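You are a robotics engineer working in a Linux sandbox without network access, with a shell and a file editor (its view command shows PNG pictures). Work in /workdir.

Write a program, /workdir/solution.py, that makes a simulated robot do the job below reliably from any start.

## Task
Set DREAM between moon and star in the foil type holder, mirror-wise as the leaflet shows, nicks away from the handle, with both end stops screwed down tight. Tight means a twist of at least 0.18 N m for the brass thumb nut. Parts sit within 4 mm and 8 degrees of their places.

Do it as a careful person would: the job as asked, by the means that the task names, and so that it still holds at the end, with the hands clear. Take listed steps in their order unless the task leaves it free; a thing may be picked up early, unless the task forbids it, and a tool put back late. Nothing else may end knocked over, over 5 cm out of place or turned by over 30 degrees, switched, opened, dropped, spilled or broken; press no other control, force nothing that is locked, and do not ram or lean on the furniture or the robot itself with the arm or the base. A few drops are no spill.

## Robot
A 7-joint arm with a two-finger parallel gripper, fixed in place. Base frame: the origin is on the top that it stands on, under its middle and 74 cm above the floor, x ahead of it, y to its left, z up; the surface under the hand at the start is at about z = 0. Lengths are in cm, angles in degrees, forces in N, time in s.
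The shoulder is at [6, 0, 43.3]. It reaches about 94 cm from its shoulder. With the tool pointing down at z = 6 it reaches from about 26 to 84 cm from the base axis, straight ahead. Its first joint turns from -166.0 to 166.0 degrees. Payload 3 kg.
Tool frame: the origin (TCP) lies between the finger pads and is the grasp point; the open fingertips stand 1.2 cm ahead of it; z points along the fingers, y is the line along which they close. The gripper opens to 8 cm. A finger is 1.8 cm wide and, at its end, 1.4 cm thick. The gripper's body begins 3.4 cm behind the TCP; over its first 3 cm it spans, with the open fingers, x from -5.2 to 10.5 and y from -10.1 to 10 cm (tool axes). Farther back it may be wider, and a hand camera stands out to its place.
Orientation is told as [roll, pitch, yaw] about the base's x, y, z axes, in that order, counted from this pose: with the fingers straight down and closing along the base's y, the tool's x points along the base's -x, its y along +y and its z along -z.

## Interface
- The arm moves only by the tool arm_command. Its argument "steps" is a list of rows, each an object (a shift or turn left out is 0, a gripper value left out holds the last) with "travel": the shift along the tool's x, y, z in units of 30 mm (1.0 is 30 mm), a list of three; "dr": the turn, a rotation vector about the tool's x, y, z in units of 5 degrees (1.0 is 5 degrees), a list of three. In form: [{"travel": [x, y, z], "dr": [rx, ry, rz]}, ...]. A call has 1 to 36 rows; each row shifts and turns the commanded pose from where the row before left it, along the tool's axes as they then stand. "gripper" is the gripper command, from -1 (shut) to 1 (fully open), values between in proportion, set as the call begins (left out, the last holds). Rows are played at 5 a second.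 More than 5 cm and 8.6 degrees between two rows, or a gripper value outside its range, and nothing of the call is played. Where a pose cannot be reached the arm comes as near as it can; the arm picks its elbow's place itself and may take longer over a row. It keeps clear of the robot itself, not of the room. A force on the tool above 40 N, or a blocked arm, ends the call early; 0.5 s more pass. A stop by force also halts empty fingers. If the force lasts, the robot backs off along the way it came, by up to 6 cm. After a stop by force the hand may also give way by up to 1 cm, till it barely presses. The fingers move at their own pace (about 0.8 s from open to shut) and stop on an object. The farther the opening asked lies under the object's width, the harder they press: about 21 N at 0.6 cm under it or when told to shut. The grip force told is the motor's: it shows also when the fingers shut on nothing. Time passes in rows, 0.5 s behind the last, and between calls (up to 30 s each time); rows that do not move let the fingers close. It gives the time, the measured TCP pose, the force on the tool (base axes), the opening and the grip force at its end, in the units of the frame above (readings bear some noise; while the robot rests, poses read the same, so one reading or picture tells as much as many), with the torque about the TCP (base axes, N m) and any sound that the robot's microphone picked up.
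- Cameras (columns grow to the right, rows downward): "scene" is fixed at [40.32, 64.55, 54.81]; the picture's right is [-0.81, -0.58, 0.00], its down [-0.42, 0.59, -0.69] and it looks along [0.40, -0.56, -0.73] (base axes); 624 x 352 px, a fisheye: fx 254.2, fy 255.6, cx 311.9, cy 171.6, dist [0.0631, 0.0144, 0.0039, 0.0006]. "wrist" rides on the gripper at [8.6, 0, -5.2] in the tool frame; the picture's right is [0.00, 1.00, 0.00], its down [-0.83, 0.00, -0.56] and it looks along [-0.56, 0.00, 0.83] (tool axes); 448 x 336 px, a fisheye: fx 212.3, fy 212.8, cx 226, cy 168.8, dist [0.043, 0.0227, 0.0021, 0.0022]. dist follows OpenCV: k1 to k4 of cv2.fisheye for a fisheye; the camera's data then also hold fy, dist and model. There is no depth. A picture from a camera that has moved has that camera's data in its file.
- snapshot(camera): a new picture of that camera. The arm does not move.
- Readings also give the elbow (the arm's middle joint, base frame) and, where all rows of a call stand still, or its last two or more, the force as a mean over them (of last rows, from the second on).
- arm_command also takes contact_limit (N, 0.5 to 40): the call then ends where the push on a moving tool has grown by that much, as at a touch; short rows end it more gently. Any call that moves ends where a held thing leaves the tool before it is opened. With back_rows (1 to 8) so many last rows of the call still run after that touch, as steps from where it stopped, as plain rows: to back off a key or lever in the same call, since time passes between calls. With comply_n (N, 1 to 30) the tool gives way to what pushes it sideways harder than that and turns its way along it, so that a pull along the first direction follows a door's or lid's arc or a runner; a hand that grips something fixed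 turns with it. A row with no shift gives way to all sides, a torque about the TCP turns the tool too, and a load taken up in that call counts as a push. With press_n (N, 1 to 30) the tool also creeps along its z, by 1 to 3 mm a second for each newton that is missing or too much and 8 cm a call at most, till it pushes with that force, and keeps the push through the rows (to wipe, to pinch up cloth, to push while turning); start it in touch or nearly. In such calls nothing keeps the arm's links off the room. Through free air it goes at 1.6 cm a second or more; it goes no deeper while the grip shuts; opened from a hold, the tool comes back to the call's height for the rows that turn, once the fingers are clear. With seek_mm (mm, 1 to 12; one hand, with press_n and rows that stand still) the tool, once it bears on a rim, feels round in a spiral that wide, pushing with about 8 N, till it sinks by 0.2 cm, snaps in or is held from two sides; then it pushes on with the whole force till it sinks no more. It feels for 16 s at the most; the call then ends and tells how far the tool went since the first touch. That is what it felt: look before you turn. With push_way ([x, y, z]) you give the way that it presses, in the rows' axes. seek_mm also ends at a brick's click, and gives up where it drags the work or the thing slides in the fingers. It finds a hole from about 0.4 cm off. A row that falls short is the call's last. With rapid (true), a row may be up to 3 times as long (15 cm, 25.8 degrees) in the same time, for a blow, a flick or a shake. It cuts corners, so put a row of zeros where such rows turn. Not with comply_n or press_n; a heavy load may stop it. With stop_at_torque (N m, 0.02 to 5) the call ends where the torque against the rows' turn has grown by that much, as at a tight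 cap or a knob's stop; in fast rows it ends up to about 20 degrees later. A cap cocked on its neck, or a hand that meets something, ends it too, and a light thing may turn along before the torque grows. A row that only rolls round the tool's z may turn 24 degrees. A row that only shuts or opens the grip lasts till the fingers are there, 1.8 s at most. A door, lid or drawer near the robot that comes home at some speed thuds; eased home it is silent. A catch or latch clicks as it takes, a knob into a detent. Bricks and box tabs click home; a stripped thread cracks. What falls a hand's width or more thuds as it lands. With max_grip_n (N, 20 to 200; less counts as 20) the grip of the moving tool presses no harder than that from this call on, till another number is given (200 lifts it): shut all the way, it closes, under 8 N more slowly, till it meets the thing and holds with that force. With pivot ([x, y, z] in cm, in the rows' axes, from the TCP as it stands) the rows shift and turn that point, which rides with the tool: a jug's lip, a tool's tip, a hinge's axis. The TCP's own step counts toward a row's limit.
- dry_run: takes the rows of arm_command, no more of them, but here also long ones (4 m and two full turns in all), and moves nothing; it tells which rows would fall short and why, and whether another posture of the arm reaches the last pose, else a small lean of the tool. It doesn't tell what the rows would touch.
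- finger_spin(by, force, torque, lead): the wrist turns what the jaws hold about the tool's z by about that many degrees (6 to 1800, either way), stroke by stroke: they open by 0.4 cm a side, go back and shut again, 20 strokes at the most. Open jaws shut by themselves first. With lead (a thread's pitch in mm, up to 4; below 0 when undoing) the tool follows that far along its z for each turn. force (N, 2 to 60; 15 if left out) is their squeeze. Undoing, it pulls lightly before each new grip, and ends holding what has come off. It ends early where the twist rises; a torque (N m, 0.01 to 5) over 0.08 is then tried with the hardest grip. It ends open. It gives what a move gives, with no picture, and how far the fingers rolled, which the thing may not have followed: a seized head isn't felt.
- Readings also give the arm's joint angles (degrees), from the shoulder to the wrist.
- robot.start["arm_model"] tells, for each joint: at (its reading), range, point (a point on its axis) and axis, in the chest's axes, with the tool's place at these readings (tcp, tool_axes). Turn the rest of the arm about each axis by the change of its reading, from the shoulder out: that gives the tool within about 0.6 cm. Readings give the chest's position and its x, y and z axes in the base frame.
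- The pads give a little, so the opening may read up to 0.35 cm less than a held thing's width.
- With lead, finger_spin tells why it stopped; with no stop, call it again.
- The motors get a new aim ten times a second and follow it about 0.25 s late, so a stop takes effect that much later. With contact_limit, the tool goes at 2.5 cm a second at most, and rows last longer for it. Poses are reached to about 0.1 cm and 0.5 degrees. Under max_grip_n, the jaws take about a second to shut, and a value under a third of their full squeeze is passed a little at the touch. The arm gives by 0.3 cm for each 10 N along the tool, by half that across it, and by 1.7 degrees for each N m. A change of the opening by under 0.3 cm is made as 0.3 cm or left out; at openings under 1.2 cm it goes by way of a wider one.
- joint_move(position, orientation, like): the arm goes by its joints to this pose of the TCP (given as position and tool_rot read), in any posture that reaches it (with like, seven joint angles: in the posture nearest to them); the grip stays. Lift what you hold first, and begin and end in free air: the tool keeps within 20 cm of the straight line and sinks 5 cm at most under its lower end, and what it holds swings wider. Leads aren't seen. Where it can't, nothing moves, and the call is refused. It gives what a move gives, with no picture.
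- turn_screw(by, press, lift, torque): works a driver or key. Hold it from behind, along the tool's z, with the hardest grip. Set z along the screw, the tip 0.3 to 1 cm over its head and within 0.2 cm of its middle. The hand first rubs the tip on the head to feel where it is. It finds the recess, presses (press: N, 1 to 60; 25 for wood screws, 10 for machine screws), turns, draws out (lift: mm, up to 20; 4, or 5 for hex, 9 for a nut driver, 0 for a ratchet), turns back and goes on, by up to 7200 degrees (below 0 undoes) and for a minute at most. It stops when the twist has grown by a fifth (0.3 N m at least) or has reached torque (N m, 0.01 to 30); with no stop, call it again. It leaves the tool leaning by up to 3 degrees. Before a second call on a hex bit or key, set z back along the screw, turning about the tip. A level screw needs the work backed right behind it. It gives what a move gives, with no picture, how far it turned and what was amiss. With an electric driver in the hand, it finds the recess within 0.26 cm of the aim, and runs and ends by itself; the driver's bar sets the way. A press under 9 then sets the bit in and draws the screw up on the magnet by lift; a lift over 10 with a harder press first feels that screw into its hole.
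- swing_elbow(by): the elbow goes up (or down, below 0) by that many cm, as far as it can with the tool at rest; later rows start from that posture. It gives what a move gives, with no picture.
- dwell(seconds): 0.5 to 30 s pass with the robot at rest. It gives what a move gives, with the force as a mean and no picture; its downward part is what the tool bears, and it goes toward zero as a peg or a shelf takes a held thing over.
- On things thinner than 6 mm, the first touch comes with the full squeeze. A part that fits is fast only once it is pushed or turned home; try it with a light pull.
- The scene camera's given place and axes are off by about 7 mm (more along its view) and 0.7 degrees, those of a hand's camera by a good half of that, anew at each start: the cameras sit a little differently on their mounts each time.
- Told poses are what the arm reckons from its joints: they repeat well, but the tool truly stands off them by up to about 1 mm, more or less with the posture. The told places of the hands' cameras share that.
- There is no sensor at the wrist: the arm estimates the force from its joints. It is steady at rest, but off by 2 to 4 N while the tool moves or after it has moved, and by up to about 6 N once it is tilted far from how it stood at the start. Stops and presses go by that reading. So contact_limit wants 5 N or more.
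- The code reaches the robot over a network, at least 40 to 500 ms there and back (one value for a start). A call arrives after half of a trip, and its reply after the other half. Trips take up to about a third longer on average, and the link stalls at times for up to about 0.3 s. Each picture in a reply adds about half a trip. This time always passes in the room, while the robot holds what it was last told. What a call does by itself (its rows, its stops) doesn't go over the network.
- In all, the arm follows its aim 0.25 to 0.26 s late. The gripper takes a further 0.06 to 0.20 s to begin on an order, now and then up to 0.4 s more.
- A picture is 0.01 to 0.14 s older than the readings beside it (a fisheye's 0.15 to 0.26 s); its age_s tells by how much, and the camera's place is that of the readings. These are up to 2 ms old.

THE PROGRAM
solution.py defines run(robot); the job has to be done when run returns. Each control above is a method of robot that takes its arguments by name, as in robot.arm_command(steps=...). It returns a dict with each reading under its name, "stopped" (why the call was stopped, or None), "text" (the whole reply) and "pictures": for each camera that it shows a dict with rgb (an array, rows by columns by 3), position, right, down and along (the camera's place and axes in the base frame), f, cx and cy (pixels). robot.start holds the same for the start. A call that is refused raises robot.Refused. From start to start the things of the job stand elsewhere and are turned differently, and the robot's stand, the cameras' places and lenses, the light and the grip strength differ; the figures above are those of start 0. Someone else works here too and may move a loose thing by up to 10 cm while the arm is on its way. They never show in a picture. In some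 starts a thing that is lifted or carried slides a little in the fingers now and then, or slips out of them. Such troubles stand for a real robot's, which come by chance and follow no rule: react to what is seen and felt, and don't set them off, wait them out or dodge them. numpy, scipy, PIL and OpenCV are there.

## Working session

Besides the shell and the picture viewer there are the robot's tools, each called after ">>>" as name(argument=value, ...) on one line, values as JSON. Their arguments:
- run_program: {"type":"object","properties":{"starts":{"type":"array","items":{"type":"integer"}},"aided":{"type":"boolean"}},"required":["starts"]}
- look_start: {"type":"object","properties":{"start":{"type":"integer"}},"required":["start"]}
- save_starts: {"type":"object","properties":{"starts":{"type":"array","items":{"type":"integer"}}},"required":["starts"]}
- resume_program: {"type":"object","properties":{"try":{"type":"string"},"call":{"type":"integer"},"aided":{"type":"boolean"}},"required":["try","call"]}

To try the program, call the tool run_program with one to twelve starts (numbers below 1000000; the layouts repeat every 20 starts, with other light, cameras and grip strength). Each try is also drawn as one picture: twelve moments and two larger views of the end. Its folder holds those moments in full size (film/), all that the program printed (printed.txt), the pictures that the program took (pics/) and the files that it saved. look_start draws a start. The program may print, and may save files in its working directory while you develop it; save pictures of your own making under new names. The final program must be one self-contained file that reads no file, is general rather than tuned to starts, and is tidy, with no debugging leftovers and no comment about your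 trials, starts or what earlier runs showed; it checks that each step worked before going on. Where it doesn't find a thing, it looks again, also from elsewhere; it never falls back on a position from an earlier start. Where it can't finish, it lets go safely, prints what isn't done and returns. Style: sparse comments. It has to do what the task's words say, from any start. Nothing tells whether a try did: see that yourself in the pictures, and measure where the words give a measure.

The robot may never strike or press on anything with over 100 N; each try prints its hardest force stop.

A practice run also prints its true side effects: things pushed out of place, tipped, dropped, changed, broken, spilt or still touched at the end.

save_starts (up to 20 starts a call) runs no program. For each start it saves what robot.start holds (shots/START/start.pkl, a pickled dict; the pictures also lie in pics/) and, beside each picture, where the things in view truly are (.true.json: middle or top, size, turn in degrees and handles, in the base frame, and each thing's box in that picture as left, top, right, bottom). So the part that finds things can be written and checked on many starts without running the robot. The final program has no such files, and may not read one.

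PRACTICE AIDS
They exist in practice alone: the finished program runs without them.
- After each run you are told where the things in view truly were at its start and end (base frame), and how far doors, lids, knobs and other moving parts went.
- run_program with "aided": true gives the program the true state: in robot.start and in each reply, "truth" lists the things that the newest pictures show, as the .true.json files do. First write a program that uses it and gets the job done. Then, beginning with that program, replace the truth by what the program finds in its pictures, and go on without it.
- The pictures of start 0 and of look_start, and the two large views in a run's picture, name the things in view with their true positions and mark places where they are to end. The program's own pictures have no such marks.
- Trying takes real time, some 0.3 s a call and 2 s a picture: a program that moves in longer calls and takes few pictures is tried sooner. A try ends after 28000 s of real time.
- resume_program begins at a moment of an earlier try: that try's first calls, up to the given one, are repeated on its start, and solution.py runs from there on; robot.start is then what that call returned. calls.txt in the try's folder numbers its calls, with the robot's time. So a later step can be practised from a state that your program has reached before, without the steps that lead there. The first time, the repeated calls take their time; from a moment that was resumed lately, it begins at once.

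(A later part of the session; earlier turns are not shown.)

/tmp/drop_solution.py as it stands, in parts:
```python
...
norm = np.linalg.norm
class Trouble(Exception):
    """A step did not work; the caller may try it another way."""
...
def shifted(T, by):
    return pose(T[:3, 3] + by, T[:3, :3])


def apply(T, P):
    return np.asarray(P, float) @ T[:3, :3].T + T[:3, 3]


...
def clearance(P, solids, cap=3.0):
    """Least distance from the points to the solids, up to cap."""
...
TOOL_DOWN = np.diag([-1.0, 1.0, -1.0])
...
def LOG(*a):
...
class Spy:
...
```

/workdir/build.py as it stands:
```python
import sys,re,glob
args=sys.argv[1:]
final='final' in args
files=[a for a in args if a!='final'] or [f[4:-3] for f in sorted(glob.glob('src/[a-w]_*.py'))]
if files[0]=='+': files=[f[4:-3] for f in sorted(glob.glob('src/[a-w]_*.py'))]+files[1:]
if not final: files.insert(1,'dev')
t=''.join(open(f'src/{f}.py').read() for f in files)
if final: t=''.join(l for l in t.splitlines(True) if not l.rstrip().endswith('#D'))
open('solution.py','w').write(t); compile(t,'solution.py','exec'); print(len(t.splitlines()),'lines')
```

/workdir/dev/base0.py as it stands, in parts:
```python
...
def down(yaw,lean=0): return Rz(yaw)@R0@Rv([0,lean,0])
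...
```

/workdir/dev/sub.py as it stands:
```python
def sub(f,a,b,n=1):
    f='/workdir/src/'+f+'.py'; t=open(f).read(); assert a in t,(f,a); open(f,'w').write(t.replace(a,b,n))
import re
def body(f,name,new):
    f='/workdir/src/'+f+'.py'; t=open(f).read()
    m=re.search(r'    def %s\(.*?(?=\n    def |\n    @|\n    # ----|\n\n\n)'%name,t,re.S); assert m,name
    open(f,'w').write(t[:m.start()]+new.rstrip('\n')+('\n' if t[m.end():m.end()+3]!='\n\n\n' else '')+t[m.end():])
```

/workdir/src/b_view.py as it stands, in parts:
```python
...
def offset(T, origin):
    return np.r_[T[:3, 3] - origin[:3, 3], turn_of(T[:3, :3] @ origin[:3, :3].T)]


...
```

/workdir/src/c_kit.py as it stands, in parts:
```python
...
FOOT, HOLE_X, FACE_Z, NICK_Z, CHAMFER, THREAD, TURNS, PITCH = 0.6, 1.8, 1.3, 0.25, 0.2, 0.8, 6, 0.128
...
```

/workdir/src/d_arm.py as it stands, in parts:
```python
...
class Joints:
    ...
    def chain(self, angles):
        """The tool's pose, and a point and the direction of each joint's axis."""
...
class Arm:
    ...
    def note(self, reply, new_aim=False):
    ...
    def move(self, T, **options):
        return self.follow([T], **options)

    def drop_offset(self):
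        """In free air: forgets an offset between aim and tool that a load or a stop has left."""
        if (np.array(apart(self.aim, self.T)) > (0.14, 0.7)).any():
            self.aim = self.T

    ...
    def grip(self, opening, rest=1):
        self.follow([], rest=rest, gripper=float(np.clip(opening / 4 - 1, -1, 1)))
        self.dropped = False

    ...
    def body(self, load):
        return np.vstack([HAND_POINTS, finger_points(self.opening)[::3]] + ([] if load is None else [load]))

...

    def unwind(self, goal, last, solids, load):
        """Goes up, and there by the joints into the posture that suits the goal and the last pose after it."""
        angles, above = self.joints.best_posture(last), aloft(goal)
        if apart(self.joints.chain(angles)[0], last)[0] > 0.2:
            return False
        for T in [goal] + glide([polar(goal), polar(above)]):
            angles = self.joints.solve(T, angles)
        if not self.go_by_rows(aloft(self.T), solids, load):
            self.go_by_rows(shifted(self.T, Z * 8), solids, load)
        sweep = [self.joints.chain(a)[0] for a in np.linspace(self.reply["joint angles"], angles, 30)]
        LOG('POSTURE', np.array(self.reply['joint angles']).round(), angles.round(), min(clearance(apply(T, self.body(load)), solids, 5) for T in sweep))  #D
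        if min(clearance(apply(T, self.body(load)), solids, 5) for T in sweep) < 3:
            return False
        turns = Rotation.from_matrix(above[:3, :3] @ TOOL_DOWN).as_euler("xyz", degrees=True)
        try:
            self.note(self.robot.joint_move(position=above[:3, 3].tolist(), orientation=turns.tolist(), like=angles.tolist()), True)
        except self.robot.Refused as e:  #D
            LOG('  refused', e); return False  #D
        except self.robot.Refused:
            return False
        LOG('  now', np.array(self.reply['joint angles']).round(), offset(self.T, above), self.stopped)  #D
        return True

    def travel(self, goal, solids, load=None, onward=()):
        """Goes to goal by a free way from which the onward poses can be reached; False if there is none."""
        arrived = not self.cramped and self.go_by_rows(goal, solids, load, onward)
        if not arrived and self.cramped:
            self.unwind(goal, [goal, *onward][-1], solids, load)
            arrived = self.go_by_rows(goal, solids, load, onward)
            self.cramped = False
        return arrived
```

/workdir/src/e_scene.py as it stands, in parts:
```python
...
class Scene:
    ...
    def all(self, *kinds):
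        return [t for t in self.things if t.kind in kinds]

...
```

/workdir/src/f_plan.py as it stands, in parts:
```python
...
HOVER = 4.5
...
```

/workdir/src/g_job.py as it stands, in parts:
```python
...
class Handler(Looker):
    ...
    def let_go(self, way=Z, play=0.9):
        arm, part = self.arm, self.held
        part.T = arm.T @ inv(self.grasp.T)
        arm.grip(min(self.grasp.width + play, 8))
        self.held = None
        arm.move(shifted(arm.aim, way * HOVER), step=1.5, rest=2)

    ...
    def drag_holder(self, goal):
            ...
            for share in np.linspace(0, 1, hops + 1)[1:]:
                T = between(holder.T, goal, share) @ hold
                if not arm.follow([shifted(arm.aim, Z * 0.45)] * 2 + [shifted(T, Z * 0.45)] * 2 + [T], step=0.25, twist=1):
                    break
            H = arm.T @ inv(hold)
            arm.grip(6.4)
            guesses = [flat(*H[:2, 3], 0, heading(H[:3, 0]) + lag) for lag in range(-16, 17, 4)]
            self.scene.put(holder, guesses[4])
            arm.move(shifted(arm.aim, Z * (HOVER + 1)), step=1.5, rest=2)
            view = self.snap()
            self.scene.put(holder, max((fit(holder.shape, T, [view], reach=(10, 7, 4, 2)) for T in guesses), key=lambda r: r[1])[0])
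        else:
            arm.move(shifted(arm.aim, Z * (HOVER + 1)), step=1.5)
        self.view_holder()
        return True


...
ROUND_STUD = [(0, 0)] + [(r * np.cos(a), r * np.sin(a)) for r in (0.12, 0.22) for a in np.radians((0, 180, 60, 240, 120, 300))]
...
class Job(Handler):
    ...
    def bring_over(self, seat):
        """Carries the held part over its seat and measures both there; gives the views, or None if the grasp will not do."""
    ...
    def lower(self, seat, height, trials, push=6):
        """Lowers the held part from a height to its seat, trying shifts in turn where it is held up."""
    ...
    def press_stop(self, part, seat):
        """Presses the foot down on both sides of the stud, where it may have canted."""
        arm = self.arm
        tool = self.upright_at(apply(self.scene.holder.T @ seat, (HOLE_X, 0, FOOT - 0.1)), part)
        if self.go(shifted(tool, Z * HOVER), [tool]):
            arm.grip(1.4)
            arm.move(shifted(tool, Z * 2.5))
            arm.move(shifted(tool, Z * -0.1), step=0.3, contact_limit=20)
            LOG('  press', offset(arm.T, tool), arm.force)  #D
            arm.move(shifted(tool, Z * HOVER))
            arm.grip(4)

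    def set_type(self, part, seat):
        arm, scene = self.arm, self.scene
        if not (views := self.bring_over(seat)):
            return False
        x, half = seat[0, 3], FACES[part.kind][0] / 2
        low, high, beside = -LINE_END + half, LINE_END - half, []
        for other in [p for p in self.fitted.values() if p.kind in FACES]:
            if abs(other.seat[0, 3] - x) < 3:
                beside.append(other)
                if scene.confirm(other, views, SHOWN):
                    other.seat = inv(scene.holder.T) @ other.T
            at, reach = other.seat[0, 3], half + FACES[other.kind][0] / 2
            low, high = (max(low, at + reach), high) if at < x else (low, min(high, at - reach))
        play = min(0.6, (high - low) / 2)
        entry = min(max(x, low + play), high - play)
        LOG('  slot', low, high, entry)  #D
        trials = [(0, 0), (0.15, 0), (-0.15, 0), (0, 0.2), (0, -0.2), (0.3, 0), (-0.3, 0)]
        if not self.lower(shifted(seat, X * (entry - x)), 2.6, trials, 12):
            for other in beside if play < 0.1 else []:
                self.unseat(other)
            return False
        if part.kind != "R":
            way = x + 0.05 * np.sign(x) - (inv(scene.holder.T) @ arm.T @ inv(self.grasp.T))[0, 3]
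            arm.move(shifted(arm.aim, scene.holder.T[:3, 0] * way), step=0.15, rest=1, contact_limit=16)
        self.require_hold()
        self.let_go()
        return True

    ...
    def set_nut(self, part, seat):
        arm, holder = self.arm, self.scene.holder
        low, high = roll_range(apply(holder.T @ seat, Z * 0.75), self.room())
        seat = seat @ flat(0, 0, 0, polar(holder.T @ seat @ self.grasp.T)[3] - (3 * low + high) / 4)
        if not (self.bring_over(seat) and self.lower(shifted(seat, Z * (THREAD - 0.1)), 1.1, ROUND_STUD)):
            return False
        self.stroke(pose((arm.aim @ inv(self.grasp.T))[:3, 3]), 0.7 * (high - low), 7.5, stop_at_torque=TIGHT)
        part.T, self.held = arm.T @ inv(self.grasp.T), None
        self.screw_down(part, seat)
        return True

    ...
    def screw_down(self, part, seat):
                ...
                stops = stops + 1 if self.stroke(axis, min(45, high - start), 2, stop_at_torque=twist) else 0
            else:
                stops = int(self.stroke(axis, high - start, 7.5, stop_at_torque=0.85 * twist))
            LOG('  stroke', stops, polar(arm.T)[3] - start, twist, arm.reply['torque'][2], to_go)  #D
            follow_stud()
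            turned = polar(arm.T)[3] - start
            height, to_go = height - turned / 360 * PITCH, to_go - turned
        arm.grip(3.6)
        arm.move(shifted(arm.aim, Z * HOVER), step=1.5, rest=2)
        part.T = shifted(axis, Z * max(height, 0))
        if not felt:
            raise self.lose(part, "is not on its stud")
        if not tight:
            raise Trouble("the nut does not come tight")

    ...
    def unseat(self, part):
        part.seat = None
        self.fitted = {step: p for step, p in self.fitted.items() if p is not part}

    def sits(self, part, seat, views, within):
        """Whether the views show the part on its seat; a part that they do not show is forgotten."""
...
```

>>> run_program(starts=[122,137,138,129], aided=true)

```text
start 122: the program ran to its end; ended at 4169 s after 2538 calls; force stops 1, the hardest at 40 N; side effects: none; picture: runs/024_start122/film.png
truly, at the start (base frame, cm): foil type holder middle [33.0, 30.0, 1.7], turned 0.0 degrees; star ornament middle [70.5, 15.5, 1.2], turned 172.0 degrees; brass letter m middle [-1.2, 32.8, 2.4], turned 176.0 degrees; brass letter a middle [62.7, 21.0, 2.4], turned -1.0 degrees; brass letter e middle [5.8, 32.0, 2.4], turned -1.0 degrees; brass letter r middle [-5.4, 26.6, 2.4], turned -13.0 degrees; brass letter d middle [72.6, 28.6, 2.4], turned -79.0 degrees; moon ornament middle [1.5, 25.8, 2.4], turned 80.0 degrees; black end stop middle [-3.1, 39.8, 2.5], turned 86.0 degrees; black end stop middle [64.5, 35.7, 2.5], turned 80.0 degrees; brass thumb nut middle [-9.5, 42.0, 1.0], turned 93.0 degrees; brass thumb nut middle [63.2, 47.6, 1.0], turned 126.0 degrees; foil type leaflet middle [38.2, 56.6, 13.3], turned -1.0 degrees; brass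 letter k middle [8.5, 24.9, 2.4], turned -7.0 degrees; first type board middle [2.4, 33.2, 0.6], turned -7.0 degrees
truly, at the end (base frame, cm): foil type holder middle [35.2, 32.7, 1.7], turned 1.0 degrees; star ornament middle [28.7, 28.8, 3.6], turned 1.0 degrees; brass letter m middle [31.2, 28.8, 3.6], turned 1.0 degrees; brass letter a middle [33.7, 28.8, 3.6], turned 1.0 degrees; brass letter e middle [22.4, 29.7, 4.9], turned -28.0 degrees; brass letter r middle [-5.4, 26.6, 2.4], turned -13.0 degrees; brass letter d middle [72.6, 28.6, 2.4], turned -79.0 degrees; moon ornament middle [1.5, 25.8, 2.4], turned 80.0 degrees; black end stop middle [24.3, 28.7, 2.3], turned -180.0 degrees; black end stop middle [46.3, 29.0, 2.3], turned 0.0 degrees; brass thumb nut middle [22.5, 28.7, 2.7], turned 127.0 degrees; brass thumb nut middle [48.0, 29.0, 2.7], turned -4.0 degrees; brass letter k middle [8.5, 24.9, 2.4], turned -7.0 degrees; first type board middle [2.4, 33.2, 0.6], turned -7.0 degrees; foil type leaflet middle [38.2, 56.6, 13.3], turned -1.0 degrees
Not done [7, 8, 9, 10] the lump is out of the hand's reach

start 137: the program ran to its end; ended at 1159 s after 946 calls; force stops 0; side effects: none; picture: runs/024_start137/film.png
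truly, at the start (base frame, cm): foil type holder middle [43.0, 30.0, 1.7], turned 0.0 degrees; star ornament middle [86.7, 19.0, 1.2], turned -38.0 degrees; brass letter m middle [6.7, 30.8, 2.4], turned 176.0 degrees; brass letter a middle [67.1, 25.1, 2.4], turned -8.0 degrees; brass letter e middle [13.6, 30.0, 2.4], turned -1.0 degrees; brass letter r middle [2.4, 24.6, 2.4], turned -13.0 degrees; brass letter d middle [74.2, 29.7, 2.4], turned -179.0 degrees; moon ornament middle [9.4, 23.8, 2.4], turned 80.0 degrees; black end stop middle [6.3, 38.7, 2.5], turned -7.0 degrees; black end stop middle [69.9, 39.5, 2.5], turned -2.0 degrees; brass thumb nut middle [10.7, 47.5, 1.0], turned 98.0 degrees; brass thumb nut middle [61.7, 28.5, 1.2], turned -115.0 degrees; dollar coin middle [18.0, 79.0, 18.1], turned -90.0 degrees; foil type leaflet middle [42.7, 57.5, 13.3], turned 4.0 degrees; dollar coin middle [18.0, 85.0, 18.1], turned -90.0 degrees; first type board middle [10.2, 31.2, 0.6], turned -7.0 degrees
truly, at the end (base frame, cm): foil type holder middle [43.0, 30.0, 1.7], turned 0.0 degrees; star ornament middle [86.7, 19.0, 1.2], turned -38.0 degrees; brass letter m middle [6.7, 30.8, 2.4], turned 176.0 degrees; brass letter a middle [67.2, 25.1, 2.4], turned -8.0 degrees; brass letter e middle [13.6, 30.0, 2.4], turned -1.0 degrees; brass letter r middle [2.4, 24.6, 2.4], turned -13.0 degrees; brass letter d middle [74.3, 29.7, 2.4], turned -179.0 degrees; moon ornament middle [9.4, 23.8, 2.4], turned 80.0 degrees; black end stop middle [32.0, 26.2, 2.3], turned -178.0 degrees; black end stop middle [56.2, 28.0, 2.3], turned -103.0 degrees; brass thumb nut middle [30.2, 26.1, 2.7], turned 121.0 degrees; brass thumb nut middle [43.0, 10.0, 1.0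], turned 49.0 degrees; brass letter k middle [16.3, 23.0, 2.4], turned -7.0 degrees; brass letter p middle [74.2, 24.8, 2.4], turned -5.0 degrees; brass letter l middle [70.9, 31.7, 2.4], turned -179.0 degrees; second type board middle [74.5, 32.3, 0.6], turned -2.0 degrees
Not done [3, 4, 5, 6, 7, 8, 9, 10] dropped on purpose

start 138: the program ran to its end; ended at 2333 s after 1364 calls; force stops 0; side effects: none; picture: runs/024_start138/film.png
truly, at the start (base frame, cm): foil type holder middle [43.0, 30.0, 1.7], turned 0.0 degrees; star ornament middle [61.6, 20.7, 1.3], turned 89.0 degrees; brass letter m middle [11.3, 30.3, 2.4], turned -177.0 degrees; brass letter a middle [68.8, 23.4, 2.4], turned 4.0 degrees; brass letter e middle [19.1, 31.1, 2.4], turned -101.0 degrees; brass letter r middle [7.9, 23.6, 2.4], turned -6.0 degrees; brass letter d middle [78.0, 30.0, 2.4], turned -91.0 degrees; moon ornament middle [14.9, 23.6, 2.4], turned 87.0 degrees; black end stop middle [7.4, 39.3, 2.5], turned -150.0 degrees; black end stop middle [68.5, 38.1, 2.5], turned 10.0 degrees; brass thumb nut middle [14.5, 48.5, 1.0], turned 132.0 degrees; brass thumb nut middle [83.2, 30.1, 2.2], turned 141.0 degrees; foil type leaflet middle [42.0, 60.2, 13.3], turned 0.0 degrees; brass letter l middle [71.1, 30.6, 2.4], turned -167.0 degrees; brass letter k middle [21.9, 23.7, 2.4], turned 0.0 degrees; second type board middle [74.4, 32.0, 0.6], turned 10.0 degrees
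truly, at the end (base frame, cm): foil type holder middle [43.0, 29.9, 1.7], turned 0.0 degrees; star ornament middle [36.3, 26.1, 3.6], turned 0.0 degrees; brass letter m middle [38.9, 26.1, 3.6], turned 0.0 degrees; brass letter a middle [41.4, 26.0, 3.6], turned -2.0 degrees; brass letter e middle [43.7, 26.0, 3.6], turned 1.0 degrees; brass letter r middle [45.7, 26.1, 3.6], turned 0.0 degrees; brass letter d middle [47.9, 26.1, 3.6], turned 0.0 degrees; moon ornament middle [49.9, 26.0, 3.6], turned 0.0 degrees; black end stop middle [31.9, 26.1, 2.3], turned -180.0 degrees; black end stop middle [54.0, 26.0, 2.3], turned 0.0 degrees; brass thumb nut middle [30.2, 26.0, 2.7], turned -111.0 degrees; brass thumb nut middle [55.7, 26.0, 2.7], turned 169.0 degrees; first type board middle [14.8, 31.1, 0.6], turned 0.0 degrees; foil type leaflet middle [42.0, 60.2, 13.3], turned 0.0 degrees; brass letter l middle [71.1, 30.6, 2.4], turned -167.0 degrees; second type board middle [74.4, 32.0, 0.6], turned 10.0 degrees

start 129: the program ran to its end; ended at 2668 s after 1518 calls; force stops 3, the hardest at 40 N; side effects: type nut on the floor; picture: runs/024_start129/film.png
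truly, at the start (base frame, cm): foil type holder middle [33.0, 30.0, 1.7], turned 0.0 degrees; star ornament middle [56.0, 19.1, 1.2], turned -33.0 degrees; brass letter m middle [-3.6, 32.9, 2.4], turned -179.0 degrees; brass letter a middle [57.7, 26.0, 2.4], turned -9.0 degrees; brass letter e middle [3.4, 32.7, 2.4], turned 4.0 degrees; brass letter r middle [-7.3, 26.3, 2.4], turned -8.0 degrees; brass letter d middle [68.5, 32.2, 2.4], turned -87.0 degrees; moon ornament middle [-0.3, 26.1, 2.4], turned 85.0 degrees; black end stop middle [-7.2, 41.7, 2.5], turned -174.0 degrees; black end stop middle [60.6, 40.4, 2.5], turned -3.0 degrees; brass thumb nut middle [3.4, 40.9, 2.2], turned 64.0 degrees; brass thumb nut middle [76.4, 36.7, 2.2], turned 15.0 degrees; brass letter p middle [64.7, 25.6, 2.4], turned -6.0 degrees; brass letter l middle [61.5, 32.5, 2.4], turned -180.0 degrees; second type board middle [65.1, 33.1, 0.6], turned -3.0 degrees
truly, at the end (base frame, cm): foil type holder middle [35.8, 32.8, 1.7], turned 0.0 degrees; star ornament middle [56.0, 19.1, 1.2], turned -33.0 degrees; brass letter m middle [-3.6, 32.9, 2.4], turned -179.0 degrees; brass letter a middle [57.7, 26.0, 2.4], turned -9.0 degrees; brass letter e middle [3.4, 32.7, 2.4], turned 4.0 degrees; brass letter r middle [-7.3, 26.3, 2.4], turned -8.0 degrees; brass letter d middle [68.5, 32.2, 2.4], turned -87.0 degrees; moon ornament middle [-0.3, 26.1, 2.4], turned 85.0 degrees; black end stop middle [24.7, 29.0, 2.3], turned 179.0 degrees; black end stop middle [46.8, 28.9, 2.3], turned 0.0 degrees; brass thumb nut middle [23.0, 29.0, 2.7], turned 135.0 degrees; brass letter p middle [64.7, 25.6, 2.4], turned -6.0 degrees; brass letter l middle [61.5, 32.5, 2.4], turned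 -180.0 degrees; second type board middle [65.1, 33.1, 0.6], turned -3.0 degrees
Not done [3, 4, 5, 6, 7, 8, 9, 10] the nut is not to be found
```

```bash
cd /workdir && python3 build.py > /dev/null; cat > dev/ss <<'EOF'
/workdir/dev/sm "$@" | sed "s/!dropped on purpose@[0-9]* //g; s/is no longer where it was/gone/g; s/is out of hand's reach/noreach/g; s/is not to be found/nf/g; s/is not between fingers/nbf/g; s/dry@[0-9x]* //g; s/POSTURE/P/g; s/ B[0-9.]*@[0-9]*/ B/g; s/!arm stopped in row [0-9]*: held thing[^@]*/SLIP/g; s/!arm stopped in row [0-9]*: arm was blocked[^@]*/GUARD/g; s/down@[0-9]*/dn/g" | cut -c1-${W:-420}
EOF
chmod +x dev/ss; dev/ss 024_start137 024_start129; grep "SITS stop\|DROP" runs/024_start137/log.txt | cut -c1-120; awk -F'|' '$1>330 && $1<420' runs/024_start137/log.txt | grep "take\|grip \|BLOCK" | head -5 | cut -c1-150; grep "passed its" runs/024_start129/log.txt | cut -c1-170
```

```text
024_start129 drag@64 FORCE40@70 stop@119 FORCE40@153x2 dn stop@227 DROP@241 dn nut@444 dn DROP@474 !nut nf@557x16
024_start137 stop@96x2 DROP@149 Bx4 nut@291 dn DROP@325 dn P@406 P@420 P@433 P@446 P@459 P@472 P@485 dn P@517 dn P@549 dn P@581 dn P@613 dn P@645 dn P@677 dn P@709 dn P@741 dn P@773 dn P@805 dn P@837 dn P@869 dn P@901 dn P@933 dn
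96|29 SITS stop [0.13,0.04,-0.04,0.01,0.01,-0.12] 154.40
135|31 SITS stop [0.01,0.04,-0.1,0.01,-0.01,1.96] 205.40
149|33 DROP nut 8.52 0.08 -33.07
325|51 DROP nut 11.73 -1.95 34.56
379|76 take nut <[54.42,8.15,1.0] yaw -1.7 up [-0.0,0.0,-1.0]> close [-0.71,0.71,0.0] lean -27 [0.39,0.39,-0.67] 3.96
383|77   grip 2.45 36.90
395|80 take nut <[43.12,10.4,1.28] yaw -11.0 up [-0.19,-0.98,-0.0]> close [-0.71,0.71,0.0] lean -27 [0.5,0.5,0.76] 3.96
399|80   grip 2.44 37.10
70|39   mv 24 [34.11,29.09,2.5] [-0.12,-0.24,0.17] [0.0, 0.0, 179.8] F [-3.7,-1.6,-0.3] w 4.81 stopped in row 22: the force on the tool passed its limit at 40 N (the
153|44   mv 2 [22.91,28.92,7.28] [-0.04,0.08,-4.32] [0.0, 0.2, 54.5] F [-1.0,-1.6,0.0] w 1.43 stopped in row 2: the force on the tool passed its limit at 40 N (the  ASTRA
157|44   mv 4 [26.93,34.7,3.46] [-3.59,-5.0,-0.42] [-0.3, 0.4, 54.3] F [-2.3,-0.1,3.3] w 4.03 stopped in row 2: the force on the tool passed its limit at 40 N (the  ASTRA
```

```bash
cd /workdir && N=15 W=150 dev/lg 024_start129 144 160 '  id \|hold'; awk -F'|' '$1>379 && $1<520' runs/024_start137/log.txt | grep "take\|set down\|POSTURE\|  dry" | sed -n '2,7p' | cut -c1-190; dev/sm 024_start137 | cut -c150-330; awk -F'|' '$1>480 && $1<530' runs/024_start137/log.txt | grep "take\|set down" | cut -c1-150
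```

```text
144|44   mv 1 [26.65,28.84,4.11] [-0.08,0.01,0.11] [-0.3, 0.1, -0.5] F [0.1,-0.5,1.5] w 2.55
145|44   mv 7 [26.65,28.84,2.51] [-0.1,0.03,0.04] [-0.3, 0.1, -0.5] F [-2.2,-0.2,0.3] w 2.55 {'contact_limit': 12}
146|44   mv 1 [26.65,28.84,2.51] [-0.1,0.03,0.05] [-0.3, 0.1, -0.5] F [-2.54,-0.09,0.92] w 3.43 {'gripper': -0.15000000000000002}
147|44   mv 5 [26.65,28.84,7.01] [-0.06,0.02,0.02] [-0.3, 0.1, -0.5] F [-2.11,-0.14,1.65] w 3.43
149|44   mv 10 [22.91,28.92,7.28] [-0.06,0.05,-0.01] [0.0, 0.2, 54.6] F [-1.29,-0.68,-0.07] w 3.43
150|44   mv 1 [22.91,28.92,7.28] [-0.06,0.05,-0.02] [0.0, 0.2, 54.5] F [-1.39,-0.44,-0.24] w 1.43 {'gripper': -0.65}
151|44   mv 1 [22.91,28.92,5.28] [-0.05,0.05,0.01] [0.0, 0.2, 54.5] F [-1.1,-0.8,1.1] w 1.43
152|44   mv 9 [22.91,28.92,2.68] [-0.05,0.05,0.24] [0.0, 0.1, 54.5] F [-2.8,-2.2,8.1] w 1.43 {'contact_limit': 20}
152|44   press [-0.05,0.05,0.14,-0.08,0.06,-0.19] [-2.8,-2.2,8.1]
153|44   mv 2 [22.91,28.92,7.28] [-0.04,0.08,-4.32] [0.0, 0.2, 54.5] F [-1.0,-1.6,0.0] w 1.43 stopped in row 2: the force on the tool passed its limit
154|44   mv 1 [22.87,29.0,2.96] [0.02,0.01,-0.04] [0.0, 0.2, 54.5] F [-1.28,-1.73,-0.6] w 4.03 {'gripper': 0.0}
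157|44   mv 4 [26.93,34.7,3.46] [-3.59,-5.0,-0.42] [-0.3, 0.4, 54.3] F [-2.3,-0.1,3.3] w 4.03 stopped in row 2: the force on the tool passed its limit
159|45   mv 1 [22.87,29.0,2.96] [-0.01,-0.08,-0.02] [0.0, 0.1, 54.3] F [-1.4,0.7,3.9] w 4.06
159|45   -
159|45   confirm stop 0.55 [-0.04,-0.04,0.03,0.01,-0.01,-0.4]
395|80 take nut <[43.12,10.4,1.28] yaw -11.0 up [-0.19,-0.98,-0.0]> close [-0.71,0.71,0.0] lean -27 [0.5,0.5,0.76] 3.96
402|82   dry 19 [43.39,10.28,2.14] row 7, 8, 9, (row 7: joint 5, 6 at its end (1 is at the shoulder); short by 0.4 cm and 6.0 degrees; another posture of the arm reaches the last pose)
403|82   dry 20 [43.39,10.28,2.14] row 7, 8, 9, (row 7: joint 5, 6 at its end (1 is at the shoulder); short by 0.4 cm and 6.0 degrees; another posture of the arm reaches the last pose)
404|82   dry 20 [43.39,10.28,2.14] row 7, 8, 9, (row 7: joint 5, 6 at its end (1 is at the shoulder); short by 0.2 cm and 6.0 degrees; another posture of the arm reaches the last pose)
406|82 POSTURE [-2.0,32.0,8.0,114.0,-163.0,-33.0,86.0] [15.0,20.0,2.0,129.0,-3.0,54.0,-2.0] 5
408|82   dry 17 [43.39,10.28,2.14] row 1, 2, 3, (row 1: joint 5, 6 at its end (1 is at the shoulder); short by 0.6 cm and 5.0 degrees; another posture of the arm reaches the last pose)
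ry@408x11 POSTURE@420 dry@422x12 POSTURE@433 dry@435x12 POSTURE@446 dry@448x12 POSTURE@459 dry@461x12 POSTURE@472 dry@474x12 POSTURE@485 dry@487x3 down@491 dry@510x6 POSTURE@517 dry
491|92 set down <[43.01,10.14,1.21] yaw 73.9 up [0.14,-0.24,0.96]>
499|94 take nut <[42.92,10.56,1.0] yaw 85.4 up [0.0,0.0,1.0]> close [-0.5,0.87,0.0] lean 0 [0.0,0.0,0.85] 3.95
523|96 set down <[43.01,10.14,1.04] yaw 90.0 up [0.0,0.0,1.0]>
```

```bash
cd /workdir && grep "POSTURE\|refused\|  now" runs/024_start137/log.txt | sed -n '1,4p;15,18p' | cut -c1-330;  awk -F'|' '$1>509 && $1<523' runs/024_start137/log.txt | grep "  dry" | sed -n '1p;4p' | cut -c1-200; cat runs/0[12][0-9]_*/log.txt | grep -c "  now "; grep -c "  refused" runs/0[12][0-9]_*/log.txt | grep -v ":0"
```

```text
406|82 POSTURE [-2.0,32.0,8.0,114.0,-163.0,-33.0,86.0] [15.0,20.0,2.0,129.0,-3.0,54.0,-2.0] 5
407|82   refused it found no way there; nothing moved
420|83 POSTURE [6.0,31.0,2.0,114.0,-165.0,-33.0,90.0] [11.0,20.0,2.0,130.0,5.0,54.0,9.0] 5
421|83   refused it found no way there; nothing moved
517|95 POSTURE [37.0,34.0,-29.0,126.0,-145.0,-28.0,46.0] [28.0,15.0,0.0,141.0,-0.0,24.0,-110.0] 5
518|95   refused it found no way there; nothing moved
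549|98 POSTURE [36.0,33.0,-28.0,126.0,-147.0,-28.0,36.0] [28.0,15.0,0.0,141.0,-0.0,24.0,-110.0] 5
550|98   refused it found no way there; nothing moved
510|94   dry 9 [55.92,26.05,3.63] row 6, 7, 8  (row 6: joint 5, 6 at its end (1 is at the shoulder); short by 2.7 cm and 3.0 degrees; another posture of the arm reaches the last pose)
513|94   dry 5 [49.25,12.42,19.0] row 5 (row 5 (row 5: joint 5, 6 at its end (1 is at the shoulder); short by 3.1 cm and 1.0 degrees; another posture of the arm reaches the last pose)
41
runs/018_start101/log.txt:1
runs/018_start103/log.txt:2
runs/018_start106/log.txt:1
runs/018_start114/log.txt:1
runs/021_start131/log.txt:17
runs/022_start128/log.txt:1
runs/023_start129/log.txt:7
runs/023_start131/log.txt:6
runs/024_start122/log.txt:10
runs/024_start137/log.txt:21
```

```bash
cd /workdir/dev && cat > e8.py <<'EOF'
from sub import *
t=open('/workdir/src/d_arm.py').read()
a=t.index('        sweep = [self.joints.chain'); b=t.index('    def travel(')
t=t[:a]+'''        sweep = np.linspace(self.reply["joint angles"], angles, 29)
        LOG('POSTURE', sweep[0].round(), angles.round())  #D
        if min(clearance(apply(self.joints.chain(a)[0], self.body(load)), solids, 5) for a in sweep) < 3:
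            return False
        return self.go_by_joints(angles) or all(self.go_by_joints(a) for a in sweep[7::7])

'''+t[b:]
t=t.replace('''    def unwind(self''','''    def go_by_joints(self, angles):
        T = self.joints.chain(angles)[0]
        turns = Rotation.from_matrix(T[:3, :3] @ TOOL_DOWN).as_euler("xyz", degrees=True)
        try:
            self.note(self.robot.joint_move(position=T[:3, 3].tolist(), orientation=turns.tolist(), like=angles.tolist()), True)
        except self.robot.Refused as e:  #D
            LOG('  refused', e); return False  #D
        except self.robot.Refused:
            return False
        LOG('  now', np.array(self.reply['joint angles']).round(), offset(self.T, T), self.stopped)  #D
        return not self.stopped

    def unwind(self''')
t=t.replace('''    def drop_offset(self):''','''    def back_off(self, T, rest=0):
        """Draws the hand back, going on where a passing force has stopped it."""
        if not any(self.move(T, step=step, rest=rest) for step in (1.5, 0.5, 0.5)) and self.stopped:
            raise Trouble(f"the hand does not come free: {self.stopped}")

    def drop_offset(self):''')
open('/workdir/src/d_arm.py','w').write(t)
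sub('g_job','arm.move(shifted(arm.aim, way * HOVER), step=1.5, rest=2)','arm.back_off(shifted(arm.aim, way * HOVER), rest=2)')
sub('g_job','arm.move(shifted(arm.aim, Z * (HOVER + 1)), step=1.5, rest=2)','arm.back_off(shifted(arm.aim, Z * (HOVER + 1)), rest=2)')
sub('g_job','arm.move(shifted(arm.aim, Z * (HOVER + 1)), step=1.5)','arm.back_off(shifted(arm.aim, Z * (HOVER + 1)))')
sub('g_job','''        arm.move(shifted(arm.aim, Z * HOVER), step=1.5, rest=2)
        part.T = shifted(axis, Z * max(height, 0))
''','''        part.T = shifted(axis, Z * max(height, 0))
        arm.back_off(shifted(arm.aim, Z * HOVER), rest=2)
''')
sub('g_job','''            arm.move(shifted(tool, Z * HOVER))
            arm.grip(4)
''','''            arm.move(shifted(arm.T, Z * 0.3), step=0.3)
            arm.grip(3)
            arm.back_off(shifted(tool, Z * HOVER))
            arm.grip(4)
''')
sub('g_job','''        if not (self.bring_over(seat) and self.lower(shifted(seat, Z * (THREAD - 0.1)), 1.1, ROUND_STUD)):
            return False
''','''        if not (views := self.bring_over(seat)):
            return False
        step = min(self.fitted, key=lambda s: norm((self.steps[s][1] - seat)[:3, 3]))
        if not self.sits(self.fitted[step], self.steps[step][1], views, 0.38):
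            self.unseat(self.fitted[step])
            return False
        if not self.lower(shifted(seat, Z * (THREAD - 0.1)), 1.1, ROUND_STUD):
            return False
''') if 0 else None
EOF
python3 e8.py; cd ..; grep -h -B1 "  refused" runs/018_*/log.txt runs/02[1-4]_*/log.txt | grep POSTURE | awk '{print $3,$4}' | sed 's/\.0//g' | awk '{k=substr($1,1,3) substr($2,1,3)} !s[k]++' | head -8; grep -h "confirm stop" runs/02[0-4]_*/log.txt -A1 | grep -B1 "SITS stop" | grep confirm | awk '{print $4}' | sort -n | awk '{a[NR]=$1} END{print NR,a[1],a[2],a[3],a[4],a[int(NR/2)],a[NR]}'
```

```text
[81,-4,33,155,4,29,30] [160,-5,-46,155,-23,29,94]
[56,-6,57,154,11,29,-36] [162,-4,-44,153,-19,32,114]
[141,-5,-43,154,-22,29,97] [92,19,18,123,159,-31,-95]
[5,11,105,154,-15,31,85] [79,-4,38,154,5,29,71]
[48,15,64,139,8,50,47] [129,0,12,150,-0,30,61]
[120,12,-10,146,-17,23,-74] [133,17,-4,135,-25,47,-31]
[110,12,0,146,-23,24,-69] [133,17,-4,135,-25,47,-31]
[-50,-26,140,129,33,59,5] [130,12,-18,148,-11,18,83]
43 0.80 0.81 0.81 0.81 0.85 0.91
```

```bash
cd /workdir && cat > src/x_legs.py <<'EOF'


def run(robot):
    robot = Spy(robot)
    arm = Arm(robot)
    for q in ([37,34,-29,126,-145,-28,46], [28,15,0,141,0,24,-110], [-2,32,8,114,-160,-33,86], [15,20,2,129,-3,54,-2], [48,15,64,139,8,50,47], [129,0,12,150,0,30,61], [56,-6,57,154,11,29,-36], [162,-4,-44,153,-19,32,114]):
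        sweep = np.linspace(arm.reply["joint angles"], q, 29)
        one = arm.go_by_joints(np.array(q, float))
        legs = one or [arm.go_by_joints(a) for a in sweep[7::7]]
        print(one, legs, np.round(arm.reply["joint angles"]).astype(int) - q)
EOF
python3 build.py + x_legs
```

```text
2203 lines
```

>>> run_program(starts=[137], aided=true)

```text
start 137: the program ran to its end; ended at 29 s after 16 calls; force stops 0; side effects: none; picture: runs/025_start137/film.png
truly, at the start (base frame, cm): foil type holder middle [43.0, 30.0, 1.7], turned 0.0 degrees; star ornament middle [86.7, 19.0, 1.2], turned -38.0 degrees; brass letter m middle [6.7, 30.8, 2.4], turned 176.0 degrees; brass letter a middle [67.1, 25.1, 2.4], turned -8.0 degrees; brass letter e middle [13.6, 30.0, 2.4], turned -1.0 degrees; brass letter r middle [2.4, 24.6, 2.4], turned -13.0 degrees; brass letter d middle [74.2, 29.7, 2.4], turned -179.0 degrees; moon ornament middle [9.4, 23.8, 2.4], turned 80.0 degrees; black end stop middle [6.3, 38.7, 2.5], turned -7.0 degrees; black end stop middle [69.9, 39.5, 2.5], turned -2.0 degrees; brass thumb nut middle [10.7, 47.5, 1.0], turned 98.0 degrees; brass thumb nut middle [61.7, 28.5, 1.2], turned -115.0 degrees; dollar coin middle [18.0, 79.0, 18.1], turned -90.0 degrees; foil type leaflet middle [42.7, 57.5, 13.3], turned 4.0 degrees; dollar coin middle [18.0, 85.0, 18.1], turned -90.0 degrees; first type board middle [10.2, 31.2, 0.6], turned -7.0 degrees
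truly, at the end (base frame, cm): foil type holder middle [43.0, 30.0, 1.7], turned 0.0 degrees; star ornament middle [86.7, 19.0, 1.2], turned -38.0 degrees; brass letter m middle [6.7, 30.8, 2.4], turned 176.0 degrees; brass letter a middle [67.1, 25.1, 2.4], turned -8.0 degrees; brass letter e middle [13.6, 30.0, 2.4], turned -1.0 degrees; brass letter r middle [2.4, 24.6, 2.4], turned -13.0 degrees; brass letter d middle [74.2, 29.7, 2.4], turned -179.0 degrees; moon ornament middle [9.4, 23.8, 2.4], turned 80.0 degrees; black end stop middle [6.3, 38.7, 2.5], turned -7.0 degrees; black end stop middle [69.9, 39.5, 2.5], turned -2.0 degrees; brass thumb nut middle [10.7, 47.5, 1.0], turned 98.0 degrees; brass thumb nut middle [61.7, 28.5, 1.2], turned -115.0 degrees; first type board middle [10.2, 31.2, 0.6], turned -7.0 degrees; brass letter k middle [16.3, 23.0, 2.4], turned -7.0 degrees
True True [ 1  0 -2  0  2  0 -2]
True True [-1  0  1  0 -1  0  1]
True True [-1  0  2  0 -1  0  1]
True True [-1  0  0  0  0  0  0]
True True [ 1  0 -1  0  1  0  0]
False [True, False, False, False] [-60  11  38  -8   6  15 -11]
True True [ 4  0 -5  0 -1  0  1]
False [False, False, False, False] [-102   -2   96    1   29   -3 -149]
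```

```bash
cd /workdir && cat build.py && python3 build.py && wc -l src/*.py solution.py
```

```text
import sys,re,glob
args=sys.argv[1:]
final='final' in args
files=[a for a in args if a!='final'] or [f[4:-3] for f in sorted(glob.glob('src/[a-w]_*.py'))]
if files[0]=='+': files=[f[4:-3] for f in sorted(glob.glob('src/[a-w]_*.py'))]+files[1:]
if not final: files.insert(1,'dev')
t=''.join(open(f'src/{f}.py').read() for f in files)
if final: t=''.join(l for l in t.splitlines(True) if not l.rstrip().endswith('#D'))
open('solution.py','w').write(t); compile(t,'solution.py','exec'); print(len(t.splitlines()),'lines')
2193 lines
   165 src/a_geom.py
   289 src/b_view.py
   119 src/c_kit.py
   263 src/d_arm.py
    37 src/dev.py
   430 src/e_scene.py
   124 src/f_plan.py
   766 src/g_job.py
    51 src/x_collect.py
    18 src/x_drag.py
    33 src/x_drop.py
    10 src/x_legs.py
    27 src/x_nut.py
  2193 solution.py
  4525 total
```

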